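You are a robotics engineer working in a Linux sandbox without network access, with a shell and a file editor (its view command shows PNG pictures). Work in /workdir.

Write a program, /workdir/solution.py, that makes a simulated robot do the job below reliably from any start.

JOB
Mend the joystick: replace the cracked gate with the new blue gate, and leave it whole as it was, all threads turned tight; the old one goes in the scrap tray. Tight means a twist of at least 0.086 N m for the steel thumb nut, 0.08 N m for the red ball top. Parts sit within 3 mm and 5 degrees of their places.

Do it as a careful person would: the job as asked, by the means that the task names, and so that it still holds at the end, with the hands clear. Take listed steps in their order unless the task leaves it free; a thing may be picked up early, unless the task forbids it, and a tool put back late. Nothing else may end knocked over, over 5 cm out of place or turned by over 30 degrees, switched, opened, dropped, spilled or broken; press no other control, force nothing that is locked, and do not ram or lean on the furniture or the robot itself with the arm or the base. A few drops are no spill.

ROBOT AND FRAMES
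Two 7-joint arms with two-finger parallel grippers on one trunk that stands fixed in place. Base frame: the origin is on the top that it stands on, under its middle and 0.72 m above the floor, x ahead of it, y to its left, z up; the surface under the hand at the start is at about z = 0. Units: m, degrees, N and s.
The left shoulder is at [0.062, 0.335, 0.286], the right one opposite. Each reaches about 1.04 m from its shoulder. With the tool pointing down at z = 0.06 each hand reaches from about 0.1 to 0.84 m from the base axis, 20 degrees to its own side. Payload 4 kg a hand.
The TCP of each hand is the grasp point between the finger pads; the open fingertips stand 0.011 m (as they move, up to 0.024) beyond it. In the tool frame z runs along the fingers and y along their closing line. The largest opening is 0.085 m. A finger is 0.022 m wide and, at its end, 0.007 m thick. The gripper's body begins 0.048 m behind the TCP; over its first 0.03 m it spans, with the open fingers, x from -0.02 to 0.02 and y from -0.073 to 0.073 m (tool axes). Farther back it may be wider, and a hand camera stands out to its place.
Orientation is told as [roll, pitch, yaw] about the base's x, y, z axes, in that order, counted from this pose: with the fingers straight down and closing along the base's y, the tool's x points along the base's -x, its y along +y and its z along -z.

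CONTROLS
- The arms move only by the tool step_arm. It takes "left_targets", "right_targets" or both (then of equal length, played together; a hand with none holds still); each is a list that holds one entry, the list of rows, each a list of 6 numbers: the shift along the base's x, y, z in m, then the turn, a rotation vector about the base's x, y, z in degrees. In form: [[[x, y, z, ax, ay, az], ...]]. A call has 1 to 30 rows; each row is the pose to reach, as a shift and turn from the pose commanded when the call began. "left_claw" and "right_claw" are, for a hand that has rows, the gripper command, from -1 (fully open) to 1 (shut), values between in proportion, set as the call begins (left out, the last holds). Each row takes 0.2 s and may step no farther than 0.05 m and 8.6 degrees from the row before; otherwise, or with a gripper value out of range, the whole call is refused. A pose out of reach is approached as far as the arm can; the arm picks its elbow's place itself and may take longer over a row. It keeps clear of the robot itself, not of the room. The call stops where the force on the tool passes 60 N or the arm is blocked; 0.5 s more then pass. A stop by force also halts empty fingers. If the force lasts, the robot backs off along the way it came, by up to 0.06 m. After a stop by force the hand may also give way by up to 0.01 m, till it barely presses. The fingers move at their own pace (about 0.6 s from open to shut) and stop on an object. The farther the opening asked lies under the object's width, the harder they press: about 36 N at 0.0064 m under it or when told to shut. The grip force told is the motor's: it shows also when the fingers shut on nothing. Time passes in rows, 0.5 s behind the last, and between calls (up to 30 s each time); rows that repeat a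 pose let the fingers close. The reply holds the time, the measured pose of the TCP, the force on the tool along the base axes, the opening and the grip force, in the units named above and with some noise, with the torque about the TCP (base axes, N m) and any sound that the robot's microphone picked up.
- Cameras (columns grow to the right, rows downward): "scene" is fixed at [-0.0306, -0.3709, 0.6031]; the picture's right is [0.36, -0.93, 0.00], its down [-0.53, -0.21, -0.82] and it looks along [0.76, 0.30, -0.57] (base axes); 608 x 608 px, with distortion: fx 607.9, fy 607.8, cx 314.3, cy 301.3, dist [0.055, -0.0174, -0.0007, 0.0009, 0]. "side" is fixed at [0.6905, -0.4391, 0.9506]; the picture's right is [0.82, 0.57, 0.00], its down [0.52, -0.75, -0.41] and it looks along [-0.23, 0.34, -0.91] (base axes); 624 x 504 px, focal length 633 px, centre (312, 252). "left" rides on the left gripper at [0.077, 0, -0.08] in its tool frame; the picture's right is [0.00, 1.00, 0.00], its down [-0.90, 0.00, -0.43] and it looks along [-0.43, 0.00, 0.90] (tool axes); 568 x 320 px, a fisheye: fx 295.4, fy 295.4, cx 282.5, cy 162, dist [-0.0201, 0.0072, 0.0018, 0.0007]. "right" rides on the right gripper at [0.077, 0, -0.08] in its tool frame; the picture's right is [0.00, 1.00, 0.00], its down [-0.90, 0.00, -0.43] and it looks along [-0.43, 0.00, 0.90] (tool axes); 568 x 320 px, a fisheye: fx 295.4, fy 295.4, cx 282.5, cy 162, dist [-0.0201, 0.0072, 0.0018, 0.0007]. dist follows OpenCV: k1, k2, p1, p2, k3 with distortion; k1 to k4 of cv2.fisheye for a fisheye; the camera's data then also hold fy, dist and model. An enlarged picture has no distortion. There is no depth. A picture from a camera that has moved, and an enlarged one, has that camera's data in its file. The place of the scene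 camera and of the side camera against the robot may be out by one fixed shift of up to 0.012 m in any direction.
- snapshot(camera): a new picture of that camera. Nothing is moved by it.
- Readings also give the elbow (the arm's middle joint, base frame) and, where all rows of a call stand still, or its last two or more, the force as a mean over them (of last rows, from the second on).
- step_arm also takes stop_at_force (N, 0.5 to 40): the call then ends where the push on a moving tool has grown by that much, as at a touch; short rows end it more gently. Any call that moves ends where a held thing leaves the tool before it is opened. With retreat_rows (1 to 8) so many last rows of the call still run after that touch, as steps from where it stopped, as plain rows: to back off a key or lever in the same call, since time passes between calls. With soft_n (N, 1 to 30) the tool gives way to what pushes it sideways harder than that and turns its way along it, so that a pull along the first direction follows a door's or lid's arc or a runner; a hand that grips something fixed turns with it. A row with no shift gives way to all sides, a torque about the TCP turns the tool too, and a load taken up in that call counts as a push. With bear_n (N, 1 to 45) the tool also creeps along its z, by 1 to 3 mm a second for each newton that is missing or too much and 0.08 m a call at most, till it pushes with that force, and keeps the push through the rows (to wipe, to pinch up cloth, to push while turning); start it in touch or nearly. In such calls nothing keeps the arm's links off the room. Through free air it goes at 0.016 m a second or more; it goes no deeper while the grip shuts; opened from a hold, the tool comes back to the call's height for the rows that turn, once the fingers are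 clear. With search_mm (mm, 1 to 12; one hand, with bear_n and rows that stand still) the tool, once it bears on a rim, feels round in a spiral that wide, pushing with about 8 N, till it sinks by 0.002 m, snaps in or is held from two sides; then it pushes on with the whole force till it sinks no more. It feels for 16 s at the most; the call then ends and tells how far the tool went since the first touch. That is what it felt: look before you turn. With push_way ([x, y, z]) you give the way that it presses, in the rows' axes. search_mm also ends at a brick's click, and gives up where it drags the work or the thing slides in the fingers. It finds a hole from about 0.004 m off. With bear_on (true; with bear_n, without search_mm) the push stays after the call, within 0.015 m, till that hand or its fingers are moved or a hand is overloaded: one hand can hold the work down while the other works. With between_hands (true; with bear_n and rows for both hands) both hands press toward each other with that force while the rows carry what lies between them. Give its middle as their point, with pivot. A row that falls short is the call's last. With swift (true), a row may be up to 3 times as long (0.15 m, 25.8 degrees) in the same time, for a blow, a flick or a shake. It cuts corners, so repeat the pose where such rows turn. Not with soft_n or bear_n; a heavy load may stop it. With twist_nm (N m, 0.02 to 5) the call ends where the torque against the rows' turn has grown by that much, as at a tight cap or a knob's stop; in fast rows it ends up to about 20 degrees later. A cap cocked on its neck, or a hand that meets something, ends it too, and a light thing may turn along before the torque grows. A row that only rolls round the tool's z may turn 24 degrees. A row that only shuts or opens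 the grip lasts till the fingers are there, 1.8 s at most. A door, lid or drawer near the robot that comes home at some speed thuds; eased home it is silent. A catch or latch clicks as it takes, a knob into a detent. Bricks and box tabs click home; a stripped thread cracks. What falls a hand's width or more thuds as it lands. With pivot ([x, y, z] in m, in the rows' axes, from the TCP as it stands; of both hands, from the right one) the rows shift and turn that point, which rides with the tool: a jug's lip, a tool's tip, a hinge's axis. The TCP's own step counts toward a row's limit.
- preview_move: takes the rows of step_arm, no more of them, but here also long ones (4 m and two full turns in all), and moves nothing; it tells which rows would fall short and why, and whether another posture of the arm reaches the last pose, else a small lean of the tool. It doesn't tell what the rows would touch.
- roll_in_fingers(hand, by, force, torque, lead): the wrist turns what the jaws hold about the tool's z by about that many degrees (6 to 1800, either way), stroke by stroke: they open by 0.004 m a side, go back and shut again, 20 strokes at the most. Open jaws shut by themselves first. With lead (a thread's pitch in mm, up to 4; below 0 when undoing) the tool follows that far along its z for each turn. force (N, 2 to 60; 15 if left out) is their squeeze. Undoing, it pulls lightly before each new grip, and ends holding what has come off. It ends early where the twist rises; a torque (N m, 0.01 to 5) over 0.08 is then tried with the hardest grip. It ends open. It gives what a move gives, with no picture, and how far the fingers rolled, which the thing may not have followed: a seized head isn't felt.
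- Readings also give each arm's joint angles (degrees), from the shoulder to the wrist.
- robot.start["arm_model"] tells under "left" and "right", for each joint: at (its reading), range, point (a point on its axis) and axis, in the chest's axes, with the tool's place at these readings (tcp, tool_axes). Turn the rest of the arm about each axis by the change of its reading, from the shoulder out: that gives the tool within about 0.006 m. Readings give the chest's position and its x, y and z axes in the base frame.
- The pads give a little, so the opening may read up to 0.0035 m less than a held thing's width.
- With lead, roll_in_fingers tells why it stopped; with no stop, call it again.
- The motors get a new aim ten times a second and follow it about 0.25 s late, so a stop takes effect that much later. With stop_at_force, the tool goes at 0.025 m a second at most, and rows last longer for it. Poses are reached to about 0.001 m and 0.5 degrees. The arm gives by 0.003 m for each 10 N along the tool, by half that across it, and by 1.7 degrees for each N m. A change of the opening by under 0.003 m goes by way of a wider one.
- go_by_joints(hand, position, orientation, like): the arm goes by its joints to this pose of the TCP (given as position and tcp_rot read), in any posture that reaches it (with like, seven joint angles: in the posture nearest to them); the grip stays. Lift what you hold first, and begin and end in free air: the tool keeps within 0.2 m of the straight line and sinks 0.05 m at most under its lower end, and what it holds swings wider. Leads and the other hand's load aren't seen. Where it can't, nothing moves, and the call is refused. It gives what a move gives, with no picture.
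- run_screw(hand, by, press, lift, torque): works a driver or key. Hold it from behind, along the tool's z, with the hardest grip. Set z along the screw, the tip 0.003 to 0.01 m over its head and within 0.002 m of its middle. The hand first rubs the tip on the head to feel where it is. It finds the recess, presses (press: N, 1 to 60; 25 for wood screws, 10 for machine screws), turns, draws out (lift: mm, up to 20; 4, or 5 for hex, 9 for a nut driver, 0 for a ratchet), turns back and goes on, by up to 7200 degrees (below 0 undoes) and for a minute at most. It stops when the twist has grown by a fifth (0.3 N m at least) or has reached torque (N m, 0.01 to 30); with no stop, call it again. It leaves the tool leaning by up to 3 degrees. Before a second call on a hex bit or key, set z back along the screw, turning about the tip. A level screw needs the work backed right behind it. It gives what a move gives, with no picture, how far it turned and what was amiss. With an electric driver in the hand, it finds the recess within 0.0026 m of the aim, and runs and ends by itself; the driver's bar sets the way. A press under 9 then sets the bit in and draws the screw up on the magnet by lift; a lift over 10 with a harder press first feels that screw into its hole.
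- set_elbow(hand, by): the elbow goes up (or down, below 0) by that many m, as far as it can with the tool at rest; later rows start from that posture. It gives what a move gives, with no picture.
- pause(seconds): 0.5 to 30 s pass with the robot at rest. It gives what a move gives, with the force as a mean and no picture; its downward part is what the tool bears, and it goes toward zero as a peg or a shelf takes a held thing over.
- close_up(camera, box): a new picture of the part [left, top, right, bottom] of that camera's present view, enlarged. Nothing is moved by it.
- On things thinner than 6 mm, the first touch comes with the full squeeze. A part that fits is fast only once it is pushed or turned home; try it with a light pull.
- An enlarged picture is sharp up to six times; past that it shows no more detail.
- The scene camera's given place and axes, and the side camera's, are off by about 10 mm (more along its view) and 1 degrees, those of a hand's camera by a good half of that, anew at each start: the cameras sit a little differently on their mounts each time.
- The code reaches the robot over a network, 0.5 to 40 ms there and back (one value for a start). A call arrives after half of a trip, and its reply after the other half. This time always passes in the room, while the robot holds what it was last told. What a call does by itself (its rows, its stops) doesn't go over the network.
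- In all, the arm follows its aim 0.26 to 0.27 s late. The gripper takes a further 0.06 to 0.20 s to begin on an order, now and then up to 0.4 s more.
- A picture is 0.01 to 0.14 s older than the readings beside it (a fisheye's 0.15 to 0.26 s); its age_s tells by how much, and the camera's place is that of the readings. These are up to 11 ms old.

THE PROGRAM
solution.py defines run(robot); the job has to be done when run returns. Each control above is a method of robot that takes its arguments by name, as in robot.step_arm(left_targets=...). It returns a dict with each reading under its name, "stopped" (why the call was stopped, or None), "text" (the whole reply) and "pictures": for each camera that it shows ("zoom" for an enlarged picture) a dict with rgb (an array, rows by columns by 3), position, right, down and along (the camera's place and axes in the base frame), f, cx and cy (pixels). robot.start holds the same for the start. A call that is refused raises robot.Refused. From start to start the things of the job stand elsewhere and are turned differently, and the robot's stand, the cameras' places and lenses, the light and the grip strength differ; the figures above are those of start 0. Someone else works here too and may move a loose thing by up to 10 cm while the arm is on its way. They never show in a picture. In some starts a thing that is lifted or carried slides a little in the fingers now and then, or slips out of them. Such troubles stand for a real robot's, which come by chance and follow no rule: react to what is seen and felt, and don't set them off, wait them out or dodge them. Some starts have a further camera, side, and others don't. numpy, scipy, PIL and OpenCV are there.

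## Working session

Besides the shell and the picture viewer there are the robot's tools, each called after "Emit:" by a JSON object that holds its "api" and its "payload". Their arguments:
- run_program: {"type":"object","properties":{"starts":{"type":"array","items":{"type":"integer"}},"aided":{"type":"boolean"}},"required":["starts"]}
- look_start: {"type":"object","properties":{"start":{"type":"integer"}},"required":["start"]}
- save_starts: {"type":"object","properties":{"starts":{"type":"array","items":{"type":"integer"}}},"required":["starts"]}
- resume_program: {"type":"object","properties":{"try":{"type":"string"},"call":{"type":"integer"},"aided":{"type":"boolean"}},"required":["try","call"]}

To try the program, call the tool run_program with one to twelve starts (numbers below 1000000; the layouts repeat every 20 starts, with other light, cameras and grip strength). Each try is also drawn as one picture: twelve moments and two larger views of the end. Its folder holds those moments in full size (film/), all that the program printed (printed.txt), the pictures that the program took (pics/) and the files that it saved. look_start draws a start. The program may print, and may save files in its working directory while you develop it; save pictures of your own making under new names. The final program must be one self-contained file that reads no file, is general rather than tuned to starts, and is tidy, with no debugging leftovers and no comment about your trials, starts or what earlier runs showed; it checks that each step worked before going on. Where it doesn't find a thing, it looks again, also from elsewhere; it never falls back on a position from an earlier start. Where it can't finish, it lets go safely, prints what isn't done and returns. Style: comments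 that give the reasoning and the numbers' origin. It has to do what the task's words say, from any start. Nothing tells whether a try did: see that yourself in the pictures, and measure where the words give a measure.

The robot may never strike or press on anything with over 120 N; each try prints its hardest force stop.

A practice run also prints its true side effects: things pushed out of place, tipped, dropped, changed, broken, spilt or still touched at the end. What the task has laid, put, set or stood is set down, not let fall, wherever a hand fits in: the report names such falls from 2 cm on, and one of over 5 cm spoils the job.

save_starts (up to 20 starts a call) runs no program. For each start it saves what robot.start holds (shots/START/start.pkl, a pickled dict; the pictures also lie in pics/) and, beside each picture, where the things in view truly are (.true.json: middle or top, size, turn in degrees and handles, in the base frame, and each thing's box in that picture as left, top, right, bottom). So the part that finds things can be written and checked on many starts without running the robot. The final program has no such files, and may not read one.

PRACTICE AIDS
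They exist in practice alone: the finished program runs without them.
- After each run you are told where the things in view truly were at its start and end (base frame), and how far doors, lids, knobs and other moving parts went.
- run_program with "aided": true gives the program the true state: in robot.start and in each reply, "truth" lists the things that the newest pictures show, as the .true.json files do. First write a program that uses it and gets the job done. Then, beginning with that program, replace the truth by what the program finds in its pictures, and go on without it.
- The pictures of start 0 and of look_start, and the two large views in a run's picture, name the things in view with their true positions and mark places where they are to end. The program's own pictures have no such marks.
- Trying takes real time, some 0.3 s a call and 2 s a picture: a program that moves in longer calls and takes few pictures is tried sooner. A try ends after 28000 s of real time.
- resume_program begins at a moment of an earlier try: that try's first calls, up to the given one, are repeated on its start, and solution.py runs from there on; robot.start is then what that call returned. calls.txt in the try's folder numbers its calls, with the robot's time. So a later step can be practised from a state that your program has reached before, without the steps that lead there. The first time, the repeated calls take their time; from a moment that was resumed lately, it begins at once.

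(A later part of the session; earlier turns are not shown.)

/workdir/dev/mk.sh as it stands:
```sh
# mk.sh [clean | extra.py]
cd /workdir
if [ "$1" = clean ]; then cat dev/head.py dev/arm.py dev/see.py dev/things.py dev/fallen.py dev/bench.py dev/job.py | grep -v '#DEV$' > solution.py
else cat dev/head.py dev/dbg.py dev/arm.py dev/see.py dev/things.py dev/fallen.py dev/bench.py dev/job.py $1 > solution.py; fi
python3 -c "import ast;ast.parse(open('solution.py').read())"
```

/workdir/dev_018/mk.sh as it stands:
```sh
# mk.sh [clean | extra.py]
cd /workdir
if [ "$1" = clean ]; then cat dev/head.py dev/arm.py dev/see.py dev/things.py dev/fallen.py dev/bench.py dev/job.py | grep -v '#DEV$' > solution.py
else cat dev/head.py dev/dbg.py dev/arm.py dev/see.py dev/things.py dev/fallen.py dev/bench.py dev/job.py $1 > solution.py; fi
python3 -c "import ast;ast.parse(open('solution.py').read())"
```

```bash
cd /workdir && sed -n 361,710p dev/job.py; cat dev/sum.sh dev/lg.sh dev/ed.py
```

```text
                log("SPOT", part.name, np.round(local(self.board.pose, spot), 3), yaw - self.board.yaw)  #DEV
                return self.set_down(spot, yaw)
        raise Unfinished(f"there is no free place for the {part.name}")

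    # ----------------------------------------------------------------------- picking things up

    def swivel(self, part):
        """Turn a far plate towards the shoulder, since a leaning hand only grips it lengthwise.

        Squeezing it askew would wedge it. So the fingers stay open and straddle it like a
        spanner, 38 degrees askew: the most at which they still pass its 54 mm with 3 mm to spare."""
        arm = self.arm
        askew = wrap(part.yaw - 90 - outward_yaw(part.at) - 20, 180) + 20
        yaw = outward_yaw(part.at) + askew - np.sign(askew) * 38
        # Turned further than this it would drop between its rails.
        turn = -np.sign(askew) * np.clip(abs(askew) - 25, 10, 45)

        def pose(share, lean, width):
            # The fingers' corners dip 5 mm down its sides. It is also drawn 8 mm off the case.
            angles = yaw + share * turn, lean
            behind = attitude(angles[0]).apply([0.003, 0, 0])
            away = attitude(self.case[2]).apply([0.008 * share, 0, 0])
            return tcp_for_tips(part.at + behind + away + up(0.005), angles, width), angles

        lean = next((lean for lean in range(30, 56) if within_reach(*pose(0, lean, FULL_OPENING))), None)
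        if lean is None:
            raise Unfinished(f"the {part.name} is out of reach")
        log("SWIVEL", askew, yaw, turn, lean)  #DEV
        self.travel(*pose(0, lean, FULL_OPENING), FULL_OPENING)
        if not arm.feel_to(pose(0, lean, FULL_OPENING)[0]):
            raise Unfinished(f"the fingers met something over the {part.name}")
        arm.move(pose(0, lean, 0.077)[0], width=0.077, rest=1, stop_at_force=10)
        for share in (1 / 3, 2 / 3, 1):
            if not arm.move(*pose(share, lean, 0.077), step=0.0008, stop_at_force=10):
                break
        arm.fingers(FULL_OPENING)

    def drag(self, part):
        """Press on a part with shut fingertips, and slide it to where there is room to grip it.
        They would slip down a steep plate; that is drawn over by its upper edge, to fall flat."""
        middle, normal = part.at + part.rot.apply(part.middle), part.rot.apply(up(1))
        if not part.round and normal[2] < np.cos(np.radians(35)):
            points = part.at + part.rot.apply(part.shape())
            top = points[points[:, 2] > points[:, 2].max() - 0.008].mean(axis=0)
            shift = 0.07 * unit(normal * [1, 1, 0])
        else:
            top, shift = middle + part.middle, self.way_out(part)
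        on_buttons = part.distance(place(self.case, BUTTONS)).min() < BUTTON_RADIUS
        stances = [(outward_yaw(top) + turn, lean, 0) for lean in (0, 30, 45) for turn in (0, 45, -45, 90, -90)]
        poses = [(tcp_for_tips(top, angles, 0), angles) for angles in stances if shift is not None]
        poses = [(tcp, angles) for tcp, angles in poses
                 if all(self.hand_fits(part, tcp + share * shift, angles, 0) for share in (0, 0.5, 1))]
        log("DRAG", part.name, shift, len(poses), on_buttons)  #DEV
        if not poses or on_buttons and top[2] > CASE_Z:
            part.failed_grips.clear()
            raise Unfinished(f"there is no way to get at the {part.name}")
        part.astray = True
        self.travel(*poses[0], 0)
        self.arm.feel_to(poses[0][0] - up(0.004), force=3)
        rows = [[*shift * share, 0, 0, 0] for share in np.linspace(0, 1, 20)]
        self.arm.play(rows, bear_n=6, push_way=[0, 0, -1])

    def find(self, part):
        """See to it that a part is on its seat, or stands upright where the fingers can take it.

        A fallen part is pinched as it lies and stood aside, which takes two goes from upside down."""
        if part.on_stack and not part.astray:
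            return
        for attempt in range(12):
            if part.astray or not self.locate(part):
                self.locate_fallen(part)
            part.on_stack = self.is_seated(part)
            if part.on_stack or self.is_scrapped(part) or self.usual_grips(part):
                part.astray = False
                return
            if attempt < 3 and part.upright and not part.round and not can_come_down_on(part.at, [0]):
                self.swivel(part)
            elif pinch := self.open_pinch(part):
                log("PINCH", part.name, np.round(pinch[0] * 1000, 1), np.round(pinch[1]), round(pinch[2]), pinch[3])  #DEV
                self.grip(part, *pinch)
                self.put_aside(part)
                part.astray = True
            else:
                self.drag(part)
        raise Unfinished(f"the {part.name} could not be stood upright")

    def take(self, part):
        """Get hold of a part that has been found, and free it from its thread."""
        log("== take", part.name)  #DEV
        if part.on_stack:
            self.check_case(part)
        if part.on_stack and part.pitch:
            self.unscrew(part)
            self.measure_grasp()
        else:
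            self.grip(part, *part.grip_from_above(part.yaw - 90) if part.on_stack else self.usual_grips(part)[0])
            self.measure_grasp(resting=True)
        part.on_stack = False

    # ----------------------------------------------------------------------- threads

    def stroke_ends(self, part):
        """The yaws between which the wrist can turn there: the clockwise end first."""
        middle = outward_yaw(place(self.case, part.seat))
        return middle - 160, middle + 160

    def regrip(self, part, turns_out, yaw):
        """Let go of a part that is so many turns off its seat, turn back, and hold it again."""
        at = place(self.case, part.seat) + up(part.pitch * np.clip(turns_out, 0, THREAD_TURNS))
        self.held = None
        self.arm.move(at + up(part.hold + tip_length(part.width)), width=part.width + 0.009, rest=2)
        self.arm.note_landing()
        self.arm.roll(self.arm.yaw - yaw)
        self.clasp(part, part.width)
        self.grasp[:3] = 0, 0, at[2] - self.arm.position[2]

    def is_held_by_thread(self):
        """A light pull; the arm gives 1.2 mm before it feels 4 N."""
        return not self.arm.feel_to(self.arm.aim + up(0.006), step=0.001)

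    def unscrew(self, part):
        begin, end = self.stroke_ends(part)
        self.arm.roll(self.arm.yaw - begin)
        self.grip(part, *part.grip_from_above(self.arm.yaw))
        turns = 0.0
        for _ in range(THREAD_TURNS + 5):
            turns -= self.arm.roll(self.arm.yaw - end) / 360
            if not self.is_held_by_thread() and self.arm.feel_to(self.arm.aim + up(0.008), 6):
                log("UNSCREWED", round(turns, 2))  #DEV
                return
            self.regrip(part, turns, begin)
        raise Unfinished(f"the {part.name} does not come off its thread")

    def tighten(self, part):
        """Turn on in small steps, and return the twist that the part withstood. It is read right
        after each step, while the hand still turns; at rest it ebbs away.

        The ball runs up against a hard stop, so it goes by single degrees. The nut's twist grows
        over some 35 degrees, and a weak grip cams over its corners, one every 45 degrees."""
        step, count = (1.0, 30) if part is self.ball else (3.0, 45)
        twists = []
        for _ in range(count):
            self.arm.roll(step)
            twists.append(self.arm.read("ft_torque")[2])
            twist = np.mean(sorted(twists)[-3:])
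            if twist >= TWIST_GOAL or twists[-1] >= 1.5 * TWIST_GOAL:
                break
        return twist

    def screw_home(self, part):
        arm = self.arm
        end, begin = self.stroke_ends(part)
        turns = arm.roll(arm.yaw - end, bear_n=3, twist_nm=0.07) / 360
        if not self.is_held_by_thread():
            raise Unfinished(f"the {part.name} did not catch its thread")
        part.on_stack, twists = True, []
        for _ in range(THREAD_TURNS + 6):
            self.regrip(part, THREAD_TURNS - turns, begin)
            # A fast stroke ends 20 degrees late, which is too late for the ball's hard stop.
            pace = 8 if part is self.ball and turns > THREAD_TURNS - 2 else 23
            turns += arm.roll(arm.yaw - end, pace, twist_nm=0.07) / 360
            if arm.reply["stopped"]:
                self.regrip(part, THREAD_TURNS - turns, begin)
                twists.append(self.tighten(part))
                log("TIGHT", part.name, round(turns, 2), twists)  #DEV
                if twists[-1] >= TWIST_PROOF or len(twists) == 4:
                    break
        if not (self.measure_grasp() and abs(self.held_at[2] - part.seat[2]) < 0.002):
            raise Unfinished(f"the {part.name} did not run down to its seat")
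        log("HOME", part.name, np.round(self.held_at * 1000, 1))  #DEV
        if max(twists, default=0) < TWIST_PROOF:
            self.doubts.append(f"the {part.name} was not felt to be tight")

    # ----------------------------------------------------------------------- putting together

    def settle(self, goal, yaw):
        """Bring the part within 0.35 mm of the line through the goal, and within 0.4 degrees.

        Each move lands with a scatter of its own, but the readings are exact and a creep keeps
        the line. So the hand bobs by 2 mm until a landing is good."""
        arm = self.arm
        yaw, lean, _ = self.level_attitude(yaw)
        for attempt in range(16):
            askew = not self.held.round and abs(wrap(arm.read("tcp_rot")[2] - yaw)) > 0.4
            if askew:
                arm.aim_rot = arm.rot
            elif np.linalg.norm((self.held_at - goal)[:2]) < 0.00035:
                break
            tcp = goal - arm.rot.apply(self.grasp[:3]) + up(0.002 * (attempt % 2 == 0))
            arm.move(tcp, (wrist_yaw(yaw, tcp), lean) if askew else None, rest=2)
            arm.note_landing()
        log("SETTLED", attempt, np.round((self.held_at - goal) * 1000, 2))  #DEV

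    def slide_on(self, part):
        """Creep down with 3 N until the part is as low as it goes. Where it sticks on a tip or a
        shoulder, feel round in a spiral of 2 mm, lightly enough to leave the case standing."""
        arm, spirals = self.arm, 0
        press = dict(bear_n=3, push_way=[0, 0, -1])
        while True:
            before = self.held_at[2]
            # With 3 N it creeps about 1 mm a row.
            arm.play(np.zeros((int(np.clip((before - part.drop_height) * 1000 + 3, 5, 30)), 6)), **press)
            log("CREEP", round(self.held_at[2] * 1000, 1))  #DEV
            if self.held_at[2] < part.drop_height + 0.001:
                return
            if before - self.held_at[2] > 0.001:
                continue
            # It may be home after all, having slid down in the fingers.
            if self.measure_grasp() and self.held_at[2] < part.drop_height + 0.0012:
                return
            if spirals == 3:
                raise Unfinished(f"the {part.name} does not slide on")
            spirals += 1
            steps = np.arange(1, 29)
            path = 0.0022 * np.minimum(steps / 22, 1) * np.exp(1j * (0.7 * steps + 2 * spirals))
            arm.play([[p.real, p.imag, 0, 0, 0, 0] for p in (*path, 0j, 0j)], **press)

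    # ----------------------------------------------------------------------- the steps

    def remove(self, part):
        """Take a part off the stack and lay it aside."""
        if part.on_stack or part.astray:
            self.find(part)
            self.take(part)
            self.put_aside(part)

    def scrap(self, part):
        """Lay the cracked gate in the tray, and look again until it is seen lying there."""
        for _ in range(3):
            if not self.locate(self.tray):
                raise Unfinished("the scrap tray was not found")
            self.find(part)
            if self.is_scrapped(part):
                return
            self.take(part)
            spot = self.tray.at + up(TRAY_WALL)
            # The tray fits the gate either way round; the camera goes on the side with more room.
            self.set_down(spot, min(self.tray.yaw, self.tray.yaw + 180, key=lambda yaw: max(
                0.15, local(self.board.pose, spot + attitude(yaw).apply([0, CAMERA_AT[0], 0]))[1])))
        raise Unfinished(f"the {part.name} is not in the tray")

    def fit(self, part):
        """Put a part in its place on the stack, and screw it tight if it has a thread."""
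        if not part.astray:  # a fallen one may hide the buttons
            self.check_case(part)
        self.find(part)
        self.take(part)
        log("== fit", part.name)  #DEV
        if part.round and self.level_attitude(0)[1]:
            raise Unfinished(f"the {part.name} is not held upright")
        goal = place(self.case, [*part.seat[:2], part.entry + 0.006])
        self.carry(*self.hand_pose(goal, self.case[2]))
        if not self.case_has_stayed():
            self.check_case(part)
            goal = place(self.case, [*part.seat[:2], part.entry + 0.006])
        if not self.measure_grasp():
            raise Unfinished(f"the {part.name} sits askew in the fingers")
        tcp, angles = self.hand_pose(goal, self.case[2])
        self.arm.move([*tcp[:2], self.arm.aim[2]], (wrist_yaw(angles[0], tcp), *angles[1:]))
        if not self.arm.feel_to(tcp):
            raise Unfinished(f"the {part.name} met something over its place")
        self.arm.note_landing()
        self.settle(goal, self.case[2])
        self.slide_on(part)
        # Only round its studs or its shaft can a part be this low and still in line.
        if np.linalg.norm((self.held_at - goal)[:2]) > 0.003 or self.held_at[2] < part.seat[2] - 0.004:
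            raise Unfinished(f"the {part.name} went beside its place")
        if part.pitch:
            self.screw_home(part)
        self.release()
        part.on_stack, part.astray = True, False
        self.set_case(self.case)

    # ----------------------------------------------------------------------- the whole of it

    def get_clear(self):
        """After a failed step, go up: with the part if it comes freely, else without it."""
        with suppress(Unfinished):
            if self.held and self.arm.load and self.rise():
                return
        self.release()
        self.rise()

    def recover(self, part):
        """Get the hand free and empty. A part that is set down and gripped anew sits squarely again."""
        self.get_clear()
        with suppress(Unfinished):  # a knock may have moved the case, or a fallen plate hide it
            self.check_case(part)
        if self.held and self.arm.load:
            self.measure_grasp()
            self.put_aside(self.held)
        elif self.held:
            self.release()

    def persist(self, step, part):
        """Do a step; after a failure, start it afresh from wherever things then are."""
        for failures in range(8):
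            try:
                if failures:
                    self.recover(part)
                    # If it goes wrong again, the part may not lie as it is thought to.
                    part.astray |= failures > 1
                return step(part)
            except (Unfinished, self.robot.Refused) as trouble:
                log("!! TROUBLE", part.name, trouble)  #DEV
                print(f"Trouble with the {part.name}: {trouble}.")
        raise Unfinished(f"gave up on the {part.name}")

    def steps(self):
        """Last down is first up, so no part lies in the way of the fingers for another."""
        stack = [self.cover, *self.nuts[::-1], self.sleeve, self.ball]
        return [*((f"take off the {part.name}", self.remove, part) for part in stack[::-1]),
                ("lay the cracked gate in the scrap tray", self.scrap, self.old_gate),
                *((f"fit the {part.name}", self.fit, part) for part in (self.new_gate, *stack)),
                ("check the scrap tray", self.scrap, self.old_gate)]

    def withdraw(self):
        """Set down whatever is still held, and leave the hand high over the work."""
        for _ in range(3):
            with suppress(Unfinished, self.robot.Refused):
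                if self.held:
                    self.recover(self.held)
                return self.travel(HOME, HOME_ANGLES)


def run(robot):
    # The left hand starts over the leaflet, where the right one's wrist would meet it.
    left = Arm(robot, "left")
    for stop in ([*left.aim[:2], 0.4], [0.36, 0.3, 0.42]):
        with suppress(Unfinished):  # with a joint at its end, it gets as near as it can
            left.move(stop)
    job = Job(robot)
    to_do = job.steps()
    try:
        job.calibrate()
        job.take_stock()
        while to_do:
            job.persist(*to_do[0][1:])
            to_do.pop(0)
    except (Unfinished, robot.Refused) as trouble:
        print(f"Stopped: {trouble}. Not done: {'; '.join(name for name, *_ in to_do)}.")
    job.withdraw()
    for doubt in job.doubts:
        print(f"Not sure: {doubt}.")
    if not to_do and not job.doubts:
        print("The joystick is mended.")
#!/bin/sh
# sum.sh run-dir : the story of the slips
python3 - "$@" <<'P'
import sys,re
N={'ball':'red ball','dust':'white dust','first':'steel','second':'steel','gate':'clear','cracked':'cracked','blue':'blue'}
for d in sys.argv[1:]:
    print('####',d); L=open(d+'/log.txt').read().split('\n'); T={}; last=None; cur=None; nf=0; pic=''; seen={}
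    for l in L:
        if l.startswith('        true'):
            k=l.split('[')[0].strip()[5:]; T[k]=l.split(k)[1].strip(); seen[k]=1
        if l.startswith('  pic'): pic=l.split()[1][:4]
        if re.match('INJECT|!! TROUBLE|PINCH|DRAG|FALLEN|BORE',l):
            l=l.replace('np.float64','')
            if l.startswith('FALLEN'):
                nf+=1
                if nf>2: continue
                key=N[l.split()[1]]; tr=[v for k,v in T.items() if k.startswith(key)]
                l='   '+pic+' '+re.sub(r' +',' ','|'.join(l.split('|')[:3]))[7:]+'  TRUE '+' '.join(tr)
            else: nf=0
            if l.startswith('!!') and 'injected' in l: continue
            key=re.sub(r'[-0-9. ]','',l)
            print(l[:210])
P
#!/bin/sh
# lg.sh log pattern before after [nth]
n=$(grep -n "$2" $1 | sed -n "${5:-1}p" | cut -d: -f1)
sed -n "$((n-$3)),$((n+$4))p" $1 | sed -E "s/-> \[([^]]*)\]/[\1]/; s/np.float64//g; s/ g=[0-9.]+ j7=[-0-9.]+ j\[[^]]*\]//; s/'push_way': \[0, 0, -1\]//; s/'stop_at_force'/sf/; s/ Tz=[-0-9.]+//; s/\(right hand\)//; s/; the commanded pose is now the measured one//" | cut -c1-${W:-190}
def sub(f,a,b):
    f='/workdir/dev/'+f; s=open(f).read(); assert s.count(a)==1,(f,a,s.count(a)); open(f,'w').write(s.replace(a,b))
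def between(f,a,b,new):
    f='/workdir/dev/'+f; s=open(f).read(); assert s.count(a)==1,(f,a,s.count(a)); i=s.index(a); j=s.index(b,i); open(f,'w').write(s[:i]+new+s[j:])
```

```bash
cd /workdir && rm -rf dev_020 && mkdir dev_020 && cp dev/*.py dev/*.sh dev_020/ && sh dev/mk.sh dev/e5.py && wc -l solution.py
```

```text
1913 solution.py
```

Emit:
{"api": "run_program", "payload": {"starts": [208,209,210,211,212,213,214,215], "aided": true}}

```text
start 208: the program ran to its end; ended at 3915 s after 1348 calls; force stops 0; side effects: none; picture: runs/020_start208/film.png
truly, at the start (base frame, m): joystick case middle [0.616, -0.15, 0.05], turned 0.0 degrees; blue gate middle [0.839, -0.143, 0.02], turned -1.0 degrees; clear gate cover middle [0.548, -0.15, 0.05], turned 0.0 degrees; white dust sleeve middle [0.548, -0.15, 0.067], turned 0.0 degrees; steel thumb nut middle [0.548, -0.19, 0.059], turned 0.0 degrees; steel thumb nut middle [0.547, -0.11, 0.059], turned 0.0 degrees; red ball top middle [0.548, -0.15, 0.099], turned 0.0 degrees; cracked gate middle [0.548, -0.15, 0.042], turned 0.0 degrees; scrap top [0.399, -0.158, 0.011], turned -1.0 degrees; leaflet middle [0.559, 0.147, 0.133], turned 10.0 degrees; scrap tray middle [0.399, -0.158, 0.02], turned -1.0 degrees; joystick repair board middle [0.623, -0.2, 0.008], turned -1.0 degrees; orange t-shirt middle [0.181, 0.008, 0.028]
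truly, at the end (base frame, m): joystick case middle [0.615, -0.15, 0.05], turned 0.0 degrees; blue gate middle [0.548, -0.15, 0.042], turned 1.0 degrees; clear gate cover middle [0.549, -0.239, 0.047], turned 0.0 degrees; white dust sleeve middle [0.452, -0.282, 0.021], turned 0.0 degrees; steel thumb nut middle [0.642, -0.316, 0.013], turned 115.0 degrees; steel thumb nut middle [0.718, -0.267, 0.013], turned 16.0 degrees; red ball top middle [0.652, -0.266, 0.023], turned -11.0 degrees; cracked gate middle [0.398, -0.155, 0.016], turned 180.0 degrees; scrap top [0.399, -0.158, 0.011], turned -1.0 degrees; joystick repair board middle [0.623, -0.2, 0.008], turned -1.0 degrees; scrap tray middle [0.399, -0.158, 0.02], turned -1.0 degrees; leaflet middle [0.559, 0.147, 0.133], turned 10.0 degrees
Trouble with the first thumb nut: it slipped (injected).
Trouble with the cracked gate: it slipped (injected).
Trouble with the blue gate: it slipped (injected).
Trouble with the gate cover: it slipped (injected).
Trouble with the gate cover: the gate cover was not found.
Trouble with the gate cover: there is no way to get at the gate cover.
Trouble with the gate cover: there is no way to get at the gate cover.
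Trouble with the gate cover: the gate cover was not found.
Trouble with the gate cover: the gate cover was not found.
Trouble with the gate cover: there is no way to get at the gate cover.
Trouble with the gate cover: the gate cover was not found.
Stopped: gave up on the gate cover. Not done: fit the gate cover; fit the second thumb nut; fit the first thumb nut; fit the dust sleeve; fit the ball top; check the scrap tray.

start 209: the program ran to its end; ended at 1819 s after 912 calls; force stops 0; side effects: none; picture: runs/020_start209/film.png
truly, at the start (base frame, m): joystick case middle [0.651, -0.169, 0.05], turned -1.0 degrees; blue gate middle [0.867, -0.142, 0.02], turned -1.0 degrees; clear gate cover middle [0.583, -0.169, 0.05], turned -1.0 degrees; white dust sleeve middle [0.583, -0.169, 0.067], turned -1.0 degrees; steel thumb nut middle [0.583, -0.209, 0.059], turned -1.0 degrees; steel thumb nut middle [0.584, -0.129, 0.059], turned -1.0 degrees; red ball top middle [0.583, -0.169, 0.099], turned -1.0 degrees; cracked gate middle [0.583, -0.169, 0.042], turned -1.0 degrees; scrap top [0.427, -0.157, 0.011], turned -1.0 degrees; leaflet middle [0.653, 0.179, 0.133], turned -2.0 degrees; scrap tray middle [0.427, -0.157, 0.02], turned -1.0 degrees; joystick repair board middle [0.651, -0.199, 0.008], turned -1.0 degrees
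truly, at the end (base frame, m): joystick case middle [0.651, -0.17, 0.05], turned -1.0 degrees; blue gate middle [0.583, -0.17, 0.042], turned -1.0 degrees; clear gate cover middle [0.583, -0.17, 0.05], turned 0.0 degrees; white dust sleeve middle [0.583, -0.169, 0.067], turned 132.0 degrees; steel thumb nut middle [0.582, -0.209, 0.059], turned -20.0 degrees; steel thumb nut middle [0.583, -0.129, 0.059], turned -14.0 degrees; red ball top middle [0.583, -0.169, 0.099], turned -16.0 degrees; cracked gate middle [0.427, -0.157, 0.016], turned 179.0 degrees; scrap top [0.426, -0.157, 0.011], turned -1.0 degrees; joystick repair board middle [0.651, -0.2, 0.008], turned -1.0 degrees; scrap tray middle [0.426, -0.157, 0.02], turned -1.0 degrees
Trouble with the ball top: it slipped (injected).
Trouble with the ball top: the fingers did not close on the ball top.
Trouble with the dust sleeve: it slipped (injected).
Trouble with the second thumb nut: it slipped (injected).
Trouble with the cracked gate: it slipped (injected).
Trouble with the gate cover: it slipped (injected).
Trouble with the first thumb nut: it slipped (injected).
Trouble with the dust sleeve: it slipped (injected).
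Trouble with the ball top: it slipped (injected).
The joystick is mended.

start 210: the program ran to its end; ended at 2276 s after 839 calls; force stops 0; side effects: none; picture: runs/020_start210/film.png
truly, at the start (base frame, m): joystick case middle [0.687, -0.192, 0.05], turned 21.0 degrees; blue gate middle [0.86, -0.061, 0.02], turned 12.0 degrees; clear gate cover middle [0.624, -0.216, 0.05], turned 21.0 degrees; white dust sleeve middle [0.624, -0.216, 0.067], turned 21.0 degrees; steel thumb nut middle [0.638, -0.253, 0.059], turned 21.0 degrees; steel thumb nut middle [0.609, -0.179, 0.059], turned 21.0 degrees; red ball top middle [0.624, -0.216, 0.099], turned 21.0 degrees; cracked gate middle [0.624, -0.216, 0.042], turned 21.0 degrees; scrap top [0.435, -0.174, 0.011], turned 12.0 degrees; leaflet middle [0.687, 0.182, 0.133], turned 5.0 degrees; scrap tray middle [0.435, -0.174, 0.02], turned 12.0 degrees; joystick repair board middle [0.663, -0.165, 0.008], turned 12.0 degrees; orange t-shirt middle [0.181, 0.008, 0.028]
truly, at the end (base frame, m): joystick case middle [0.687, -0.192, 0.05], turned 21.0 degrees; blue gate middle [0.624, -0.215, 0.042], turned 21.0 degrees; clear gate cover middle [0.624, -0.216, 0.05], turned 21.0 degrees; white dust sleeve middle [0.536, -0.309, 0.021], turned 13.0 degrees; steel thumb nut middle [0.598, -0.272, 0.047], turned 114.0 degrees; steel thumb nut middle [0.609, -0.178, 0.059], turned 8.0 degrees; red ball top middle [0.511, -0.264, 0.023], turned 33.0 degrees; cracked gate middle [0.435, -0.173, 0.016], turned 13.0 degrees; scrap top [0.435, -0.174, 0.011], turned 12.0 degrees; joystick repair board middle [0.663, -0.165, 0.008], turned 12.0 degrees; scrap tray middle [0.435, -0.174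, 0.02], turned 12.0 degrees
Trouble with the first thumb nut: it slipped (injected).
Trouble with the first thumb nut: there is no way to get at the first thumb nut.
Trouble with the first thumb nut: the first thumb nut was not found.
Trouble with the first thumb nut: the first thumb nut was not found.
Trouble with the first thumb nut: there is no way to get at the first thumb nut.
Trouble with the first thumb nut: there is no way to get at the first thumb nut.
Trouble with the first thumb nut: the first thumb nut was not found.
Trouble with the first thumb nut: there is no way to get at the first thumb nut.
Stopped: gave up on the first thumb nut. Not done: fit the first thumb nut; fit the dust sleeve; fit the ball top; check the scrap tray.

start 211: the program ran to its end; ended at 3502 s after 1268 calls; force stops 0; side effects: none; picture: runs/020_start211/film.png
truly, at the start (base frame, m): joystick case middle [0.683, -0.179, 0.05], turned 7.0 degrees; blue gate middle [0.881, -0.122, 0.02], turned 3.0 degrees; clear gate cover middle [0.615, -0.187, 0.05], turned 7.0 degrees; white dust sleeve middle [0.615, -0.187, 0.067], turned 7.0 degrees; steel thumb nut middle [0.62, -0.226, 0.059], turned 7.0 degrees; steel thumb nut middle [0.611, -0.147, 0.059], turned 7.0 degrees; red ball top middle [0.615, -0.187, 0.099], turned 7.0 degrees; cracked gate middle [0.615, -0.187, 0.042], turned 7.0 degrees; scrap top [0.443, -0.165, 0.011], turned 3.0 degrees; leaflet middle [0.662, 0.164, 0.133], turned -15.0 degrees; scrap tray middle [0.443, -0.165, 0.02], turned 3.0 degrees; orange t-shirt middle [0.181, 0.008, 0.028]
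truly, at the end (base frame, m): joystick case middle [0.683, -0.179, 0.05], turned 7.0 degrees; blue gate middle [0.615, -0.187, 0.042], turned 7.0 degrees; clear gate cover middle [0.615, -0.187, 0.05], turned 7.0 degrees; white dust sleeve middle [0.586, -0.307, 0.021], turned 1.0 degrees; steel thumb nut middle [0.711, -0.295, 0.013], turned 23.0 degrees; steel thumb nut middle [0.661, 0.025, 0.01], turned 83.0 degrees; red ball top middle [0.645, -0.298, 0.023], turned 7.0 degrees; cracked gate middle [0.443, -0.164, 0.016], turned 3.0 degrees; scrap top [0.443, -0.166, 0.011], turned 3.0 degrees; joystick repair board middle [0.67, -0.193, 0.008], turned 3.0 degrees; scrap tray middle [0.443, -0.166, 0.02], turned 3.0 degrees; leaflet middle [0.662, 0.164, 0.133], turned -15.0 degrees
Trouble with the ball top: it slipped (injected).
Trouble with the dust sleeve: it slipped (injected).
Trouble with the first thumb nut: it slipped (injected).
Trouble with the second thumb nut: it slipped (injected).
Trouble with the gate cover: it slipped (injected).
Trouble with the second thumb nut: it slipped (injected).
Trouble with the second thumb nut: the second thumb nut was not found.
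Trouble with the second thumb nut: the second thumb nut was not found.
Trouble with the second thumb nut: the second thumb nut was not found.
Trouble with the second thumb nut: the second thumb nut was not found.
Trouble with the second thumb nut: the second thumb nut was not found.
Trouble with the second thumb nut: the second thumb nut was not found.
Trouble with the second thumb nut: the second thumb nut was not found.
Stopped: gave up on the second thumb nut. Not done: fit the second thumb nut; fit the first thumb nut; fit the dust sleeve; fit the ball top; check the scrap tray.

start 212: the program ran to its end; ended at 2373 s after 1106 calls; force stops 0; side effects: none; picture: runs/020_start212/film.png
truly, at the start (base frame, m): joystick case middle [0.66, -0.167, 0.05], turned 28.0 degrees; blue gate middle [0.847, -0.063, 0.02], turned 10.0 degrees; clear gate cover middle [0.6, -0.199, 0.05], turned 28.0 degrees; white dust sleeve middle [0.6, -0.199, 0.067], turned 28.0 degrees; steel thumb nut middle [0.619, -0.234, 0.059], turned 28.0 degrees; steel thumb nut middle [0.582, -0.163, 0.059], turned 28.0 degrees; red ball top middle [0.6, -0.199, 0.099], turned 28.0 degrees; cracked gate middle [0.6, -0.199, 0.042], turned 28.0 degrees; scrap top [0.417, -0.159, 0.011], turned 10.0 degrees; leaflet middle [0.656, 0.185, 0.133], turned 0.0 degrees; scrap tray middle [0.417, -0.159, 0.02], turned 10.0 degrees; joystick repair board middle [0.646, -0.159, 0.008], turned 10.0 degrees; orange t-shirt middle [0.181, 0.008, 0.028]
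truly, at the end (base frame, m): joystick case middle [0.658, -0.166, 0.05], turned 26.0 degrees; blue gate middle [0.598, -0.196, 0.042], turned 26.0 degrees; clear gate cover middle [0.597, -0.197, 0.05], turned -154.0 degrees; white dust sleeve middle [0.598, -0.196, 0.067], turned 136.0 degrees; steel thumb nut middle [0.615, -0.232, 0.059], turned 43.0 degrees; steel thumb nut middle [0.58, -0.161, 0.059], turned 138.0 degrees; red ball top middle [0.598, -0.196, 0.099], turned 110.0 degrees; cracked gate middle [0.418, -0.158, 0.016], turned 10.0 degrees; scrap top [0.417, -0.159, 0.011], turned 10.0 degrees; joystick repair board middle [0.646, -0.159, 0.008], turned 10.0 degrees; scrap tray middle [0.417, -0.159, 0.02], turned 10.0 degrees
Trouble with the dust sleeve: it slipped (injected).
Trouble with the gate cover: it slipped (injected).
Trouble with the cracked gate: it slipped (injected).
Trouble with the second thumb nut: it slipped (injected).
Trouble with the ball top: the ball top did not run down to its seat.
Trouble with the ball top: the ball top did not run down to its seat.
Trouble with the ball top: the ball top did not run down to its seat.
The joystick is mended.

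start 213: the program ran to its end; ended at 1789 s after 870 calls; force stops 0; side effects: none; picture: runs/020_start213/film.png
truly, at the start (base frame, m): joystick case middle [0.634, -0.185, 0.05], turned 4.0 degrees; blue gate middle [0.855, -0.122, 0.02], turned 2.0 degrees; clear gate cover middle [0.566, -0.19, 0.05], turned 4.0 degrees; white dust sleeve middle [0.566, -0.19, 0.067], turned 4.0 degrees; steel thumb nut middle [0.568, -0.23, 0.059], turned 4.0 degrees; steel thumb nut middle [0.563, -0.15, 0.059], turned 4.0 degrees; red ball top middle [0.566, -0.19, 0.099], turned 4.0 degrees; cracked gate middle [0.566, -0.19, 0.042], turned 4.0 degrees; scrap top [0.416, -0.161, 0.011], turned 2.0 degrees; leaflet middle [0.602, 0.148, 0.133], turned -18.0 degrees; scrap tray middle [0.416, -0.161, 0.02], turned 2.0 degrees; joystick repair board middle [0.643, -0.192, 0.008], turned 2.0 degrees; orange t-shirt middle [0.181, 0.008, 0.028]
truly, at the end (base frame, m): joystick case middle [0.634, -0.184, 0.05], turned 3.0 degrees; blue gate middle [0.566, -0.188, 0.042], turned 3.0 degrees; clear gate cover middle [0.566, -0.188, 0.05], turned 3.0 degrees; white dust sleeve middle [0.566, -0.188, 0.067], turned 30.0 degrees; steel thumb nut middle [0.568, -0.228, 0.059], turned -14.0 degrees; steel thumb nut middle [0.563, -0.148, 0.059], turned 25.0 degrees; red ball top middle [0.566, -0.188, 0.099], turned 24.0 degrees; cracked gate middle [0.417, -0.158, 0.016], turned 2.0 degrees; scrap top [0.416, -0.16, 0.011], turned 2.0 degrees; joystick repair board middle [0.643, -0.191, 0.008], turned 2.0 degrees; scrap tray middle [0.416, -0.16, 0.02], turned 2.0 degrees; leaflet middle [0.602, 0.148, 0.133], turned -18.0 degrees
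Trouble with the dust sleeve: it slipped (injected).
Trouble with the second thumb nut: it slipped (injected).
Trouble with the gate cover: it slipped out of the fingers.
Trouble with the gate cover: the fingers met something over the gate cover.
Trouble with the gate cover: the fingers met something over the gate cover.
Trouble with the blue gate: it slipped (injected).
Trouble with the second thumb nut: it slipped (injected).
Trouble with the ball top: it slipped (injected).
The joystick is mended.

start 214: the program ran to its end; ended at 1517 s after 799 calls; force stops 0; side effects: none; picture: runs/020_start214/film.png
truly, at the start (base frame, m): joystick case middle [0.667, -0.212, 0.05], turned 0.0 degrees; blue gate middle [0.845, -0.107, 0.02], turned 4.0 degrees; clear gate cover middle [0.599, -0.212, 0.05], turned 0.0 degrees; white dust sleeve middle [0.599, -0.212, 0.067], turned 0.0 degrees; steel thumb nut middle [0.6, -0.252, 0.059], turned 0.0 degrees; steel thumb nut middle [0.599, -0.172, 0.059], turned 0.0 degrees; red ball top middle [0.599, -0.212, 0.099], turned 0.0 degrees; cracked gate middle [0.599, -0.212, 0.042], turned 0.0 degrees; scrap top [0.664, -0.009, 0.01], turned 118.0 degrees; leaflet middle [0.669, 0.181, 0.133], turned 0.0 degrees; scrap tray middle [0.664, -0.008, 0.018], turned 118.0 degrees; joystick repair board middle [0.634, -0.181, 0.008], turned 4.0 degrees; orange t-shirt middle [0.181, 0.008, 0.028]
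truly, at the end (base frame, m): joystick case middle [0.667, -0.212, 0.05], turned 0.0 degrees; blue gate middle [0.845, -0.107, 0.02], turned 4.0 degrees; clear gate cover middle [0.599, -0.212, 0.05], turned 0.0 degrees; white dust sleeve middle [0.599, -0.212, 0.067], turned 0.0 degrees; steel thumb nut middle [0.6, -0.252, 0.059], turned 0.0 degrees; steel thumb nut middle [0.599, -0.172, 0.059], turned 0.0 degrees; red ball top middle [0.413, 0.066, 0.017], turned 4.0 degrees; cracked gate middle [0.599, -0.212, 0.042], turned 0.0 degrees; scrap top [0.664, -0.009, 0.01], turned 118.0 degrees; joystick repair board middle [0.634, -0.181, 0.008], turned 4.0 degrees; scrap tray middle [0.664, -0.008, 0.018], turned 118.0 degrees
Trouble with the ball top: it slipped (injected).
Trouble with the ball top: the ball top was not found.
Trouble with the ball top: the ball top was not found.
Trouble with the ball top: the ball top was not found.
Trouble with the ball top: the ball top was not found.
Trouble with the ball top: the ball top was not found.
Trouble with the ball top: the ball top was not found.
Trouble with the ball top: the ball top was not found.
Stopped: gave up on the ball top. Not done: take off the ball top; take off the dust sleeve; take off the first thumb nut; take off the second thumb nut; take off the gate cover; lay the cracked gate in the scrap tray; fit the blue gate; fit the gate cover; fit the second thumb nut; fit the first thumb nut; fit the dust sleeve; fit the ball top; check the scrap tray.

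start 215: the program ran to its end; ended at 1902 s after 877 calls; force stops 0; side effects: none; picture: runs/020_start215/film.png
truly, at the start (base frame, m): joystick case middle [0.666, -0.191, 0.05], turned 11.0 degrees; blue gate middle [0.849, -0.102, 0.02], turned 5.0 degrees; clear gate cover middle [0.6, -0.204, 0.05], turned 11.0 degrees; white dust sleeve middle [0.6, -0.204, 0.067], turned 11.0 degrees; steel thumb nut middle [0.607, -0.244, 0.059], turned 11.0 degrees; steel thumb nut middle [0.592, -0.165, 0.059], turned 11.0 degrees; red ball top middle [0.6, -0.204, 0.099], turned 11.0 degrees; cracked gate middle [0.6, -0.204, 0.042], turned 11.0 degrees; scrap top [0.412, -0.157, 0.011], turned 5.0 degrees; leaflet middle [0.682, 0.169, 0.133], turned 17.0 degrees; scrap tray middle [0.412, -0.157, 0.02], turned 5.0 degrees; joystick repair board middle [0.639, -0.179, 0.008], turned 5.0 degrees
truly, at the end (base frame, m): joystick case middle [0.666, -0.191, 0.05], turned 11.0 degrees; blue gate middle [0.599, -0.204, 0.042], turned 11.0 degrees; clear gate cover middle [0.6, -0.204, 0.05], turned 11.0 degrees; white dust sleeve middle [0.599, -0.203, 0.067], turned 74.0 degrees; steel thumb nut middle [0.607, -0.243, 0.059], turned 135.0 degrees; steel thumb nut middle [0.592, -0.164, 0.059], turned 107.0 degrees; red ball top middle [0.599, -0.204, 0.099], turned 18.0 degrees; cracked gate middle [0.412, -0.155, 0.016], turned 4.0 degrees; scrap top [0.412, -0.157, 0.011], turned 5.0 degrees; joystick repair board middle [0.64, -0.179, 0.008], turned 5.0 degrees; scrap tray middle [0.412, -0.157, 0.02], turned 5.0 degrees
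Trouble with the second thumb nut: it slipped (injected).
Trouble with the blue gate: it slipped (injected).
Trouble with the blue gate: the fingers met something over the blue gate.
Trouble with the gate cover: it slipped (injected).
Trouble with the first thumb nut: it slipped (injected).
Trouble with the dust sleeve: it slipped (injected).
The joystick is mended.
```

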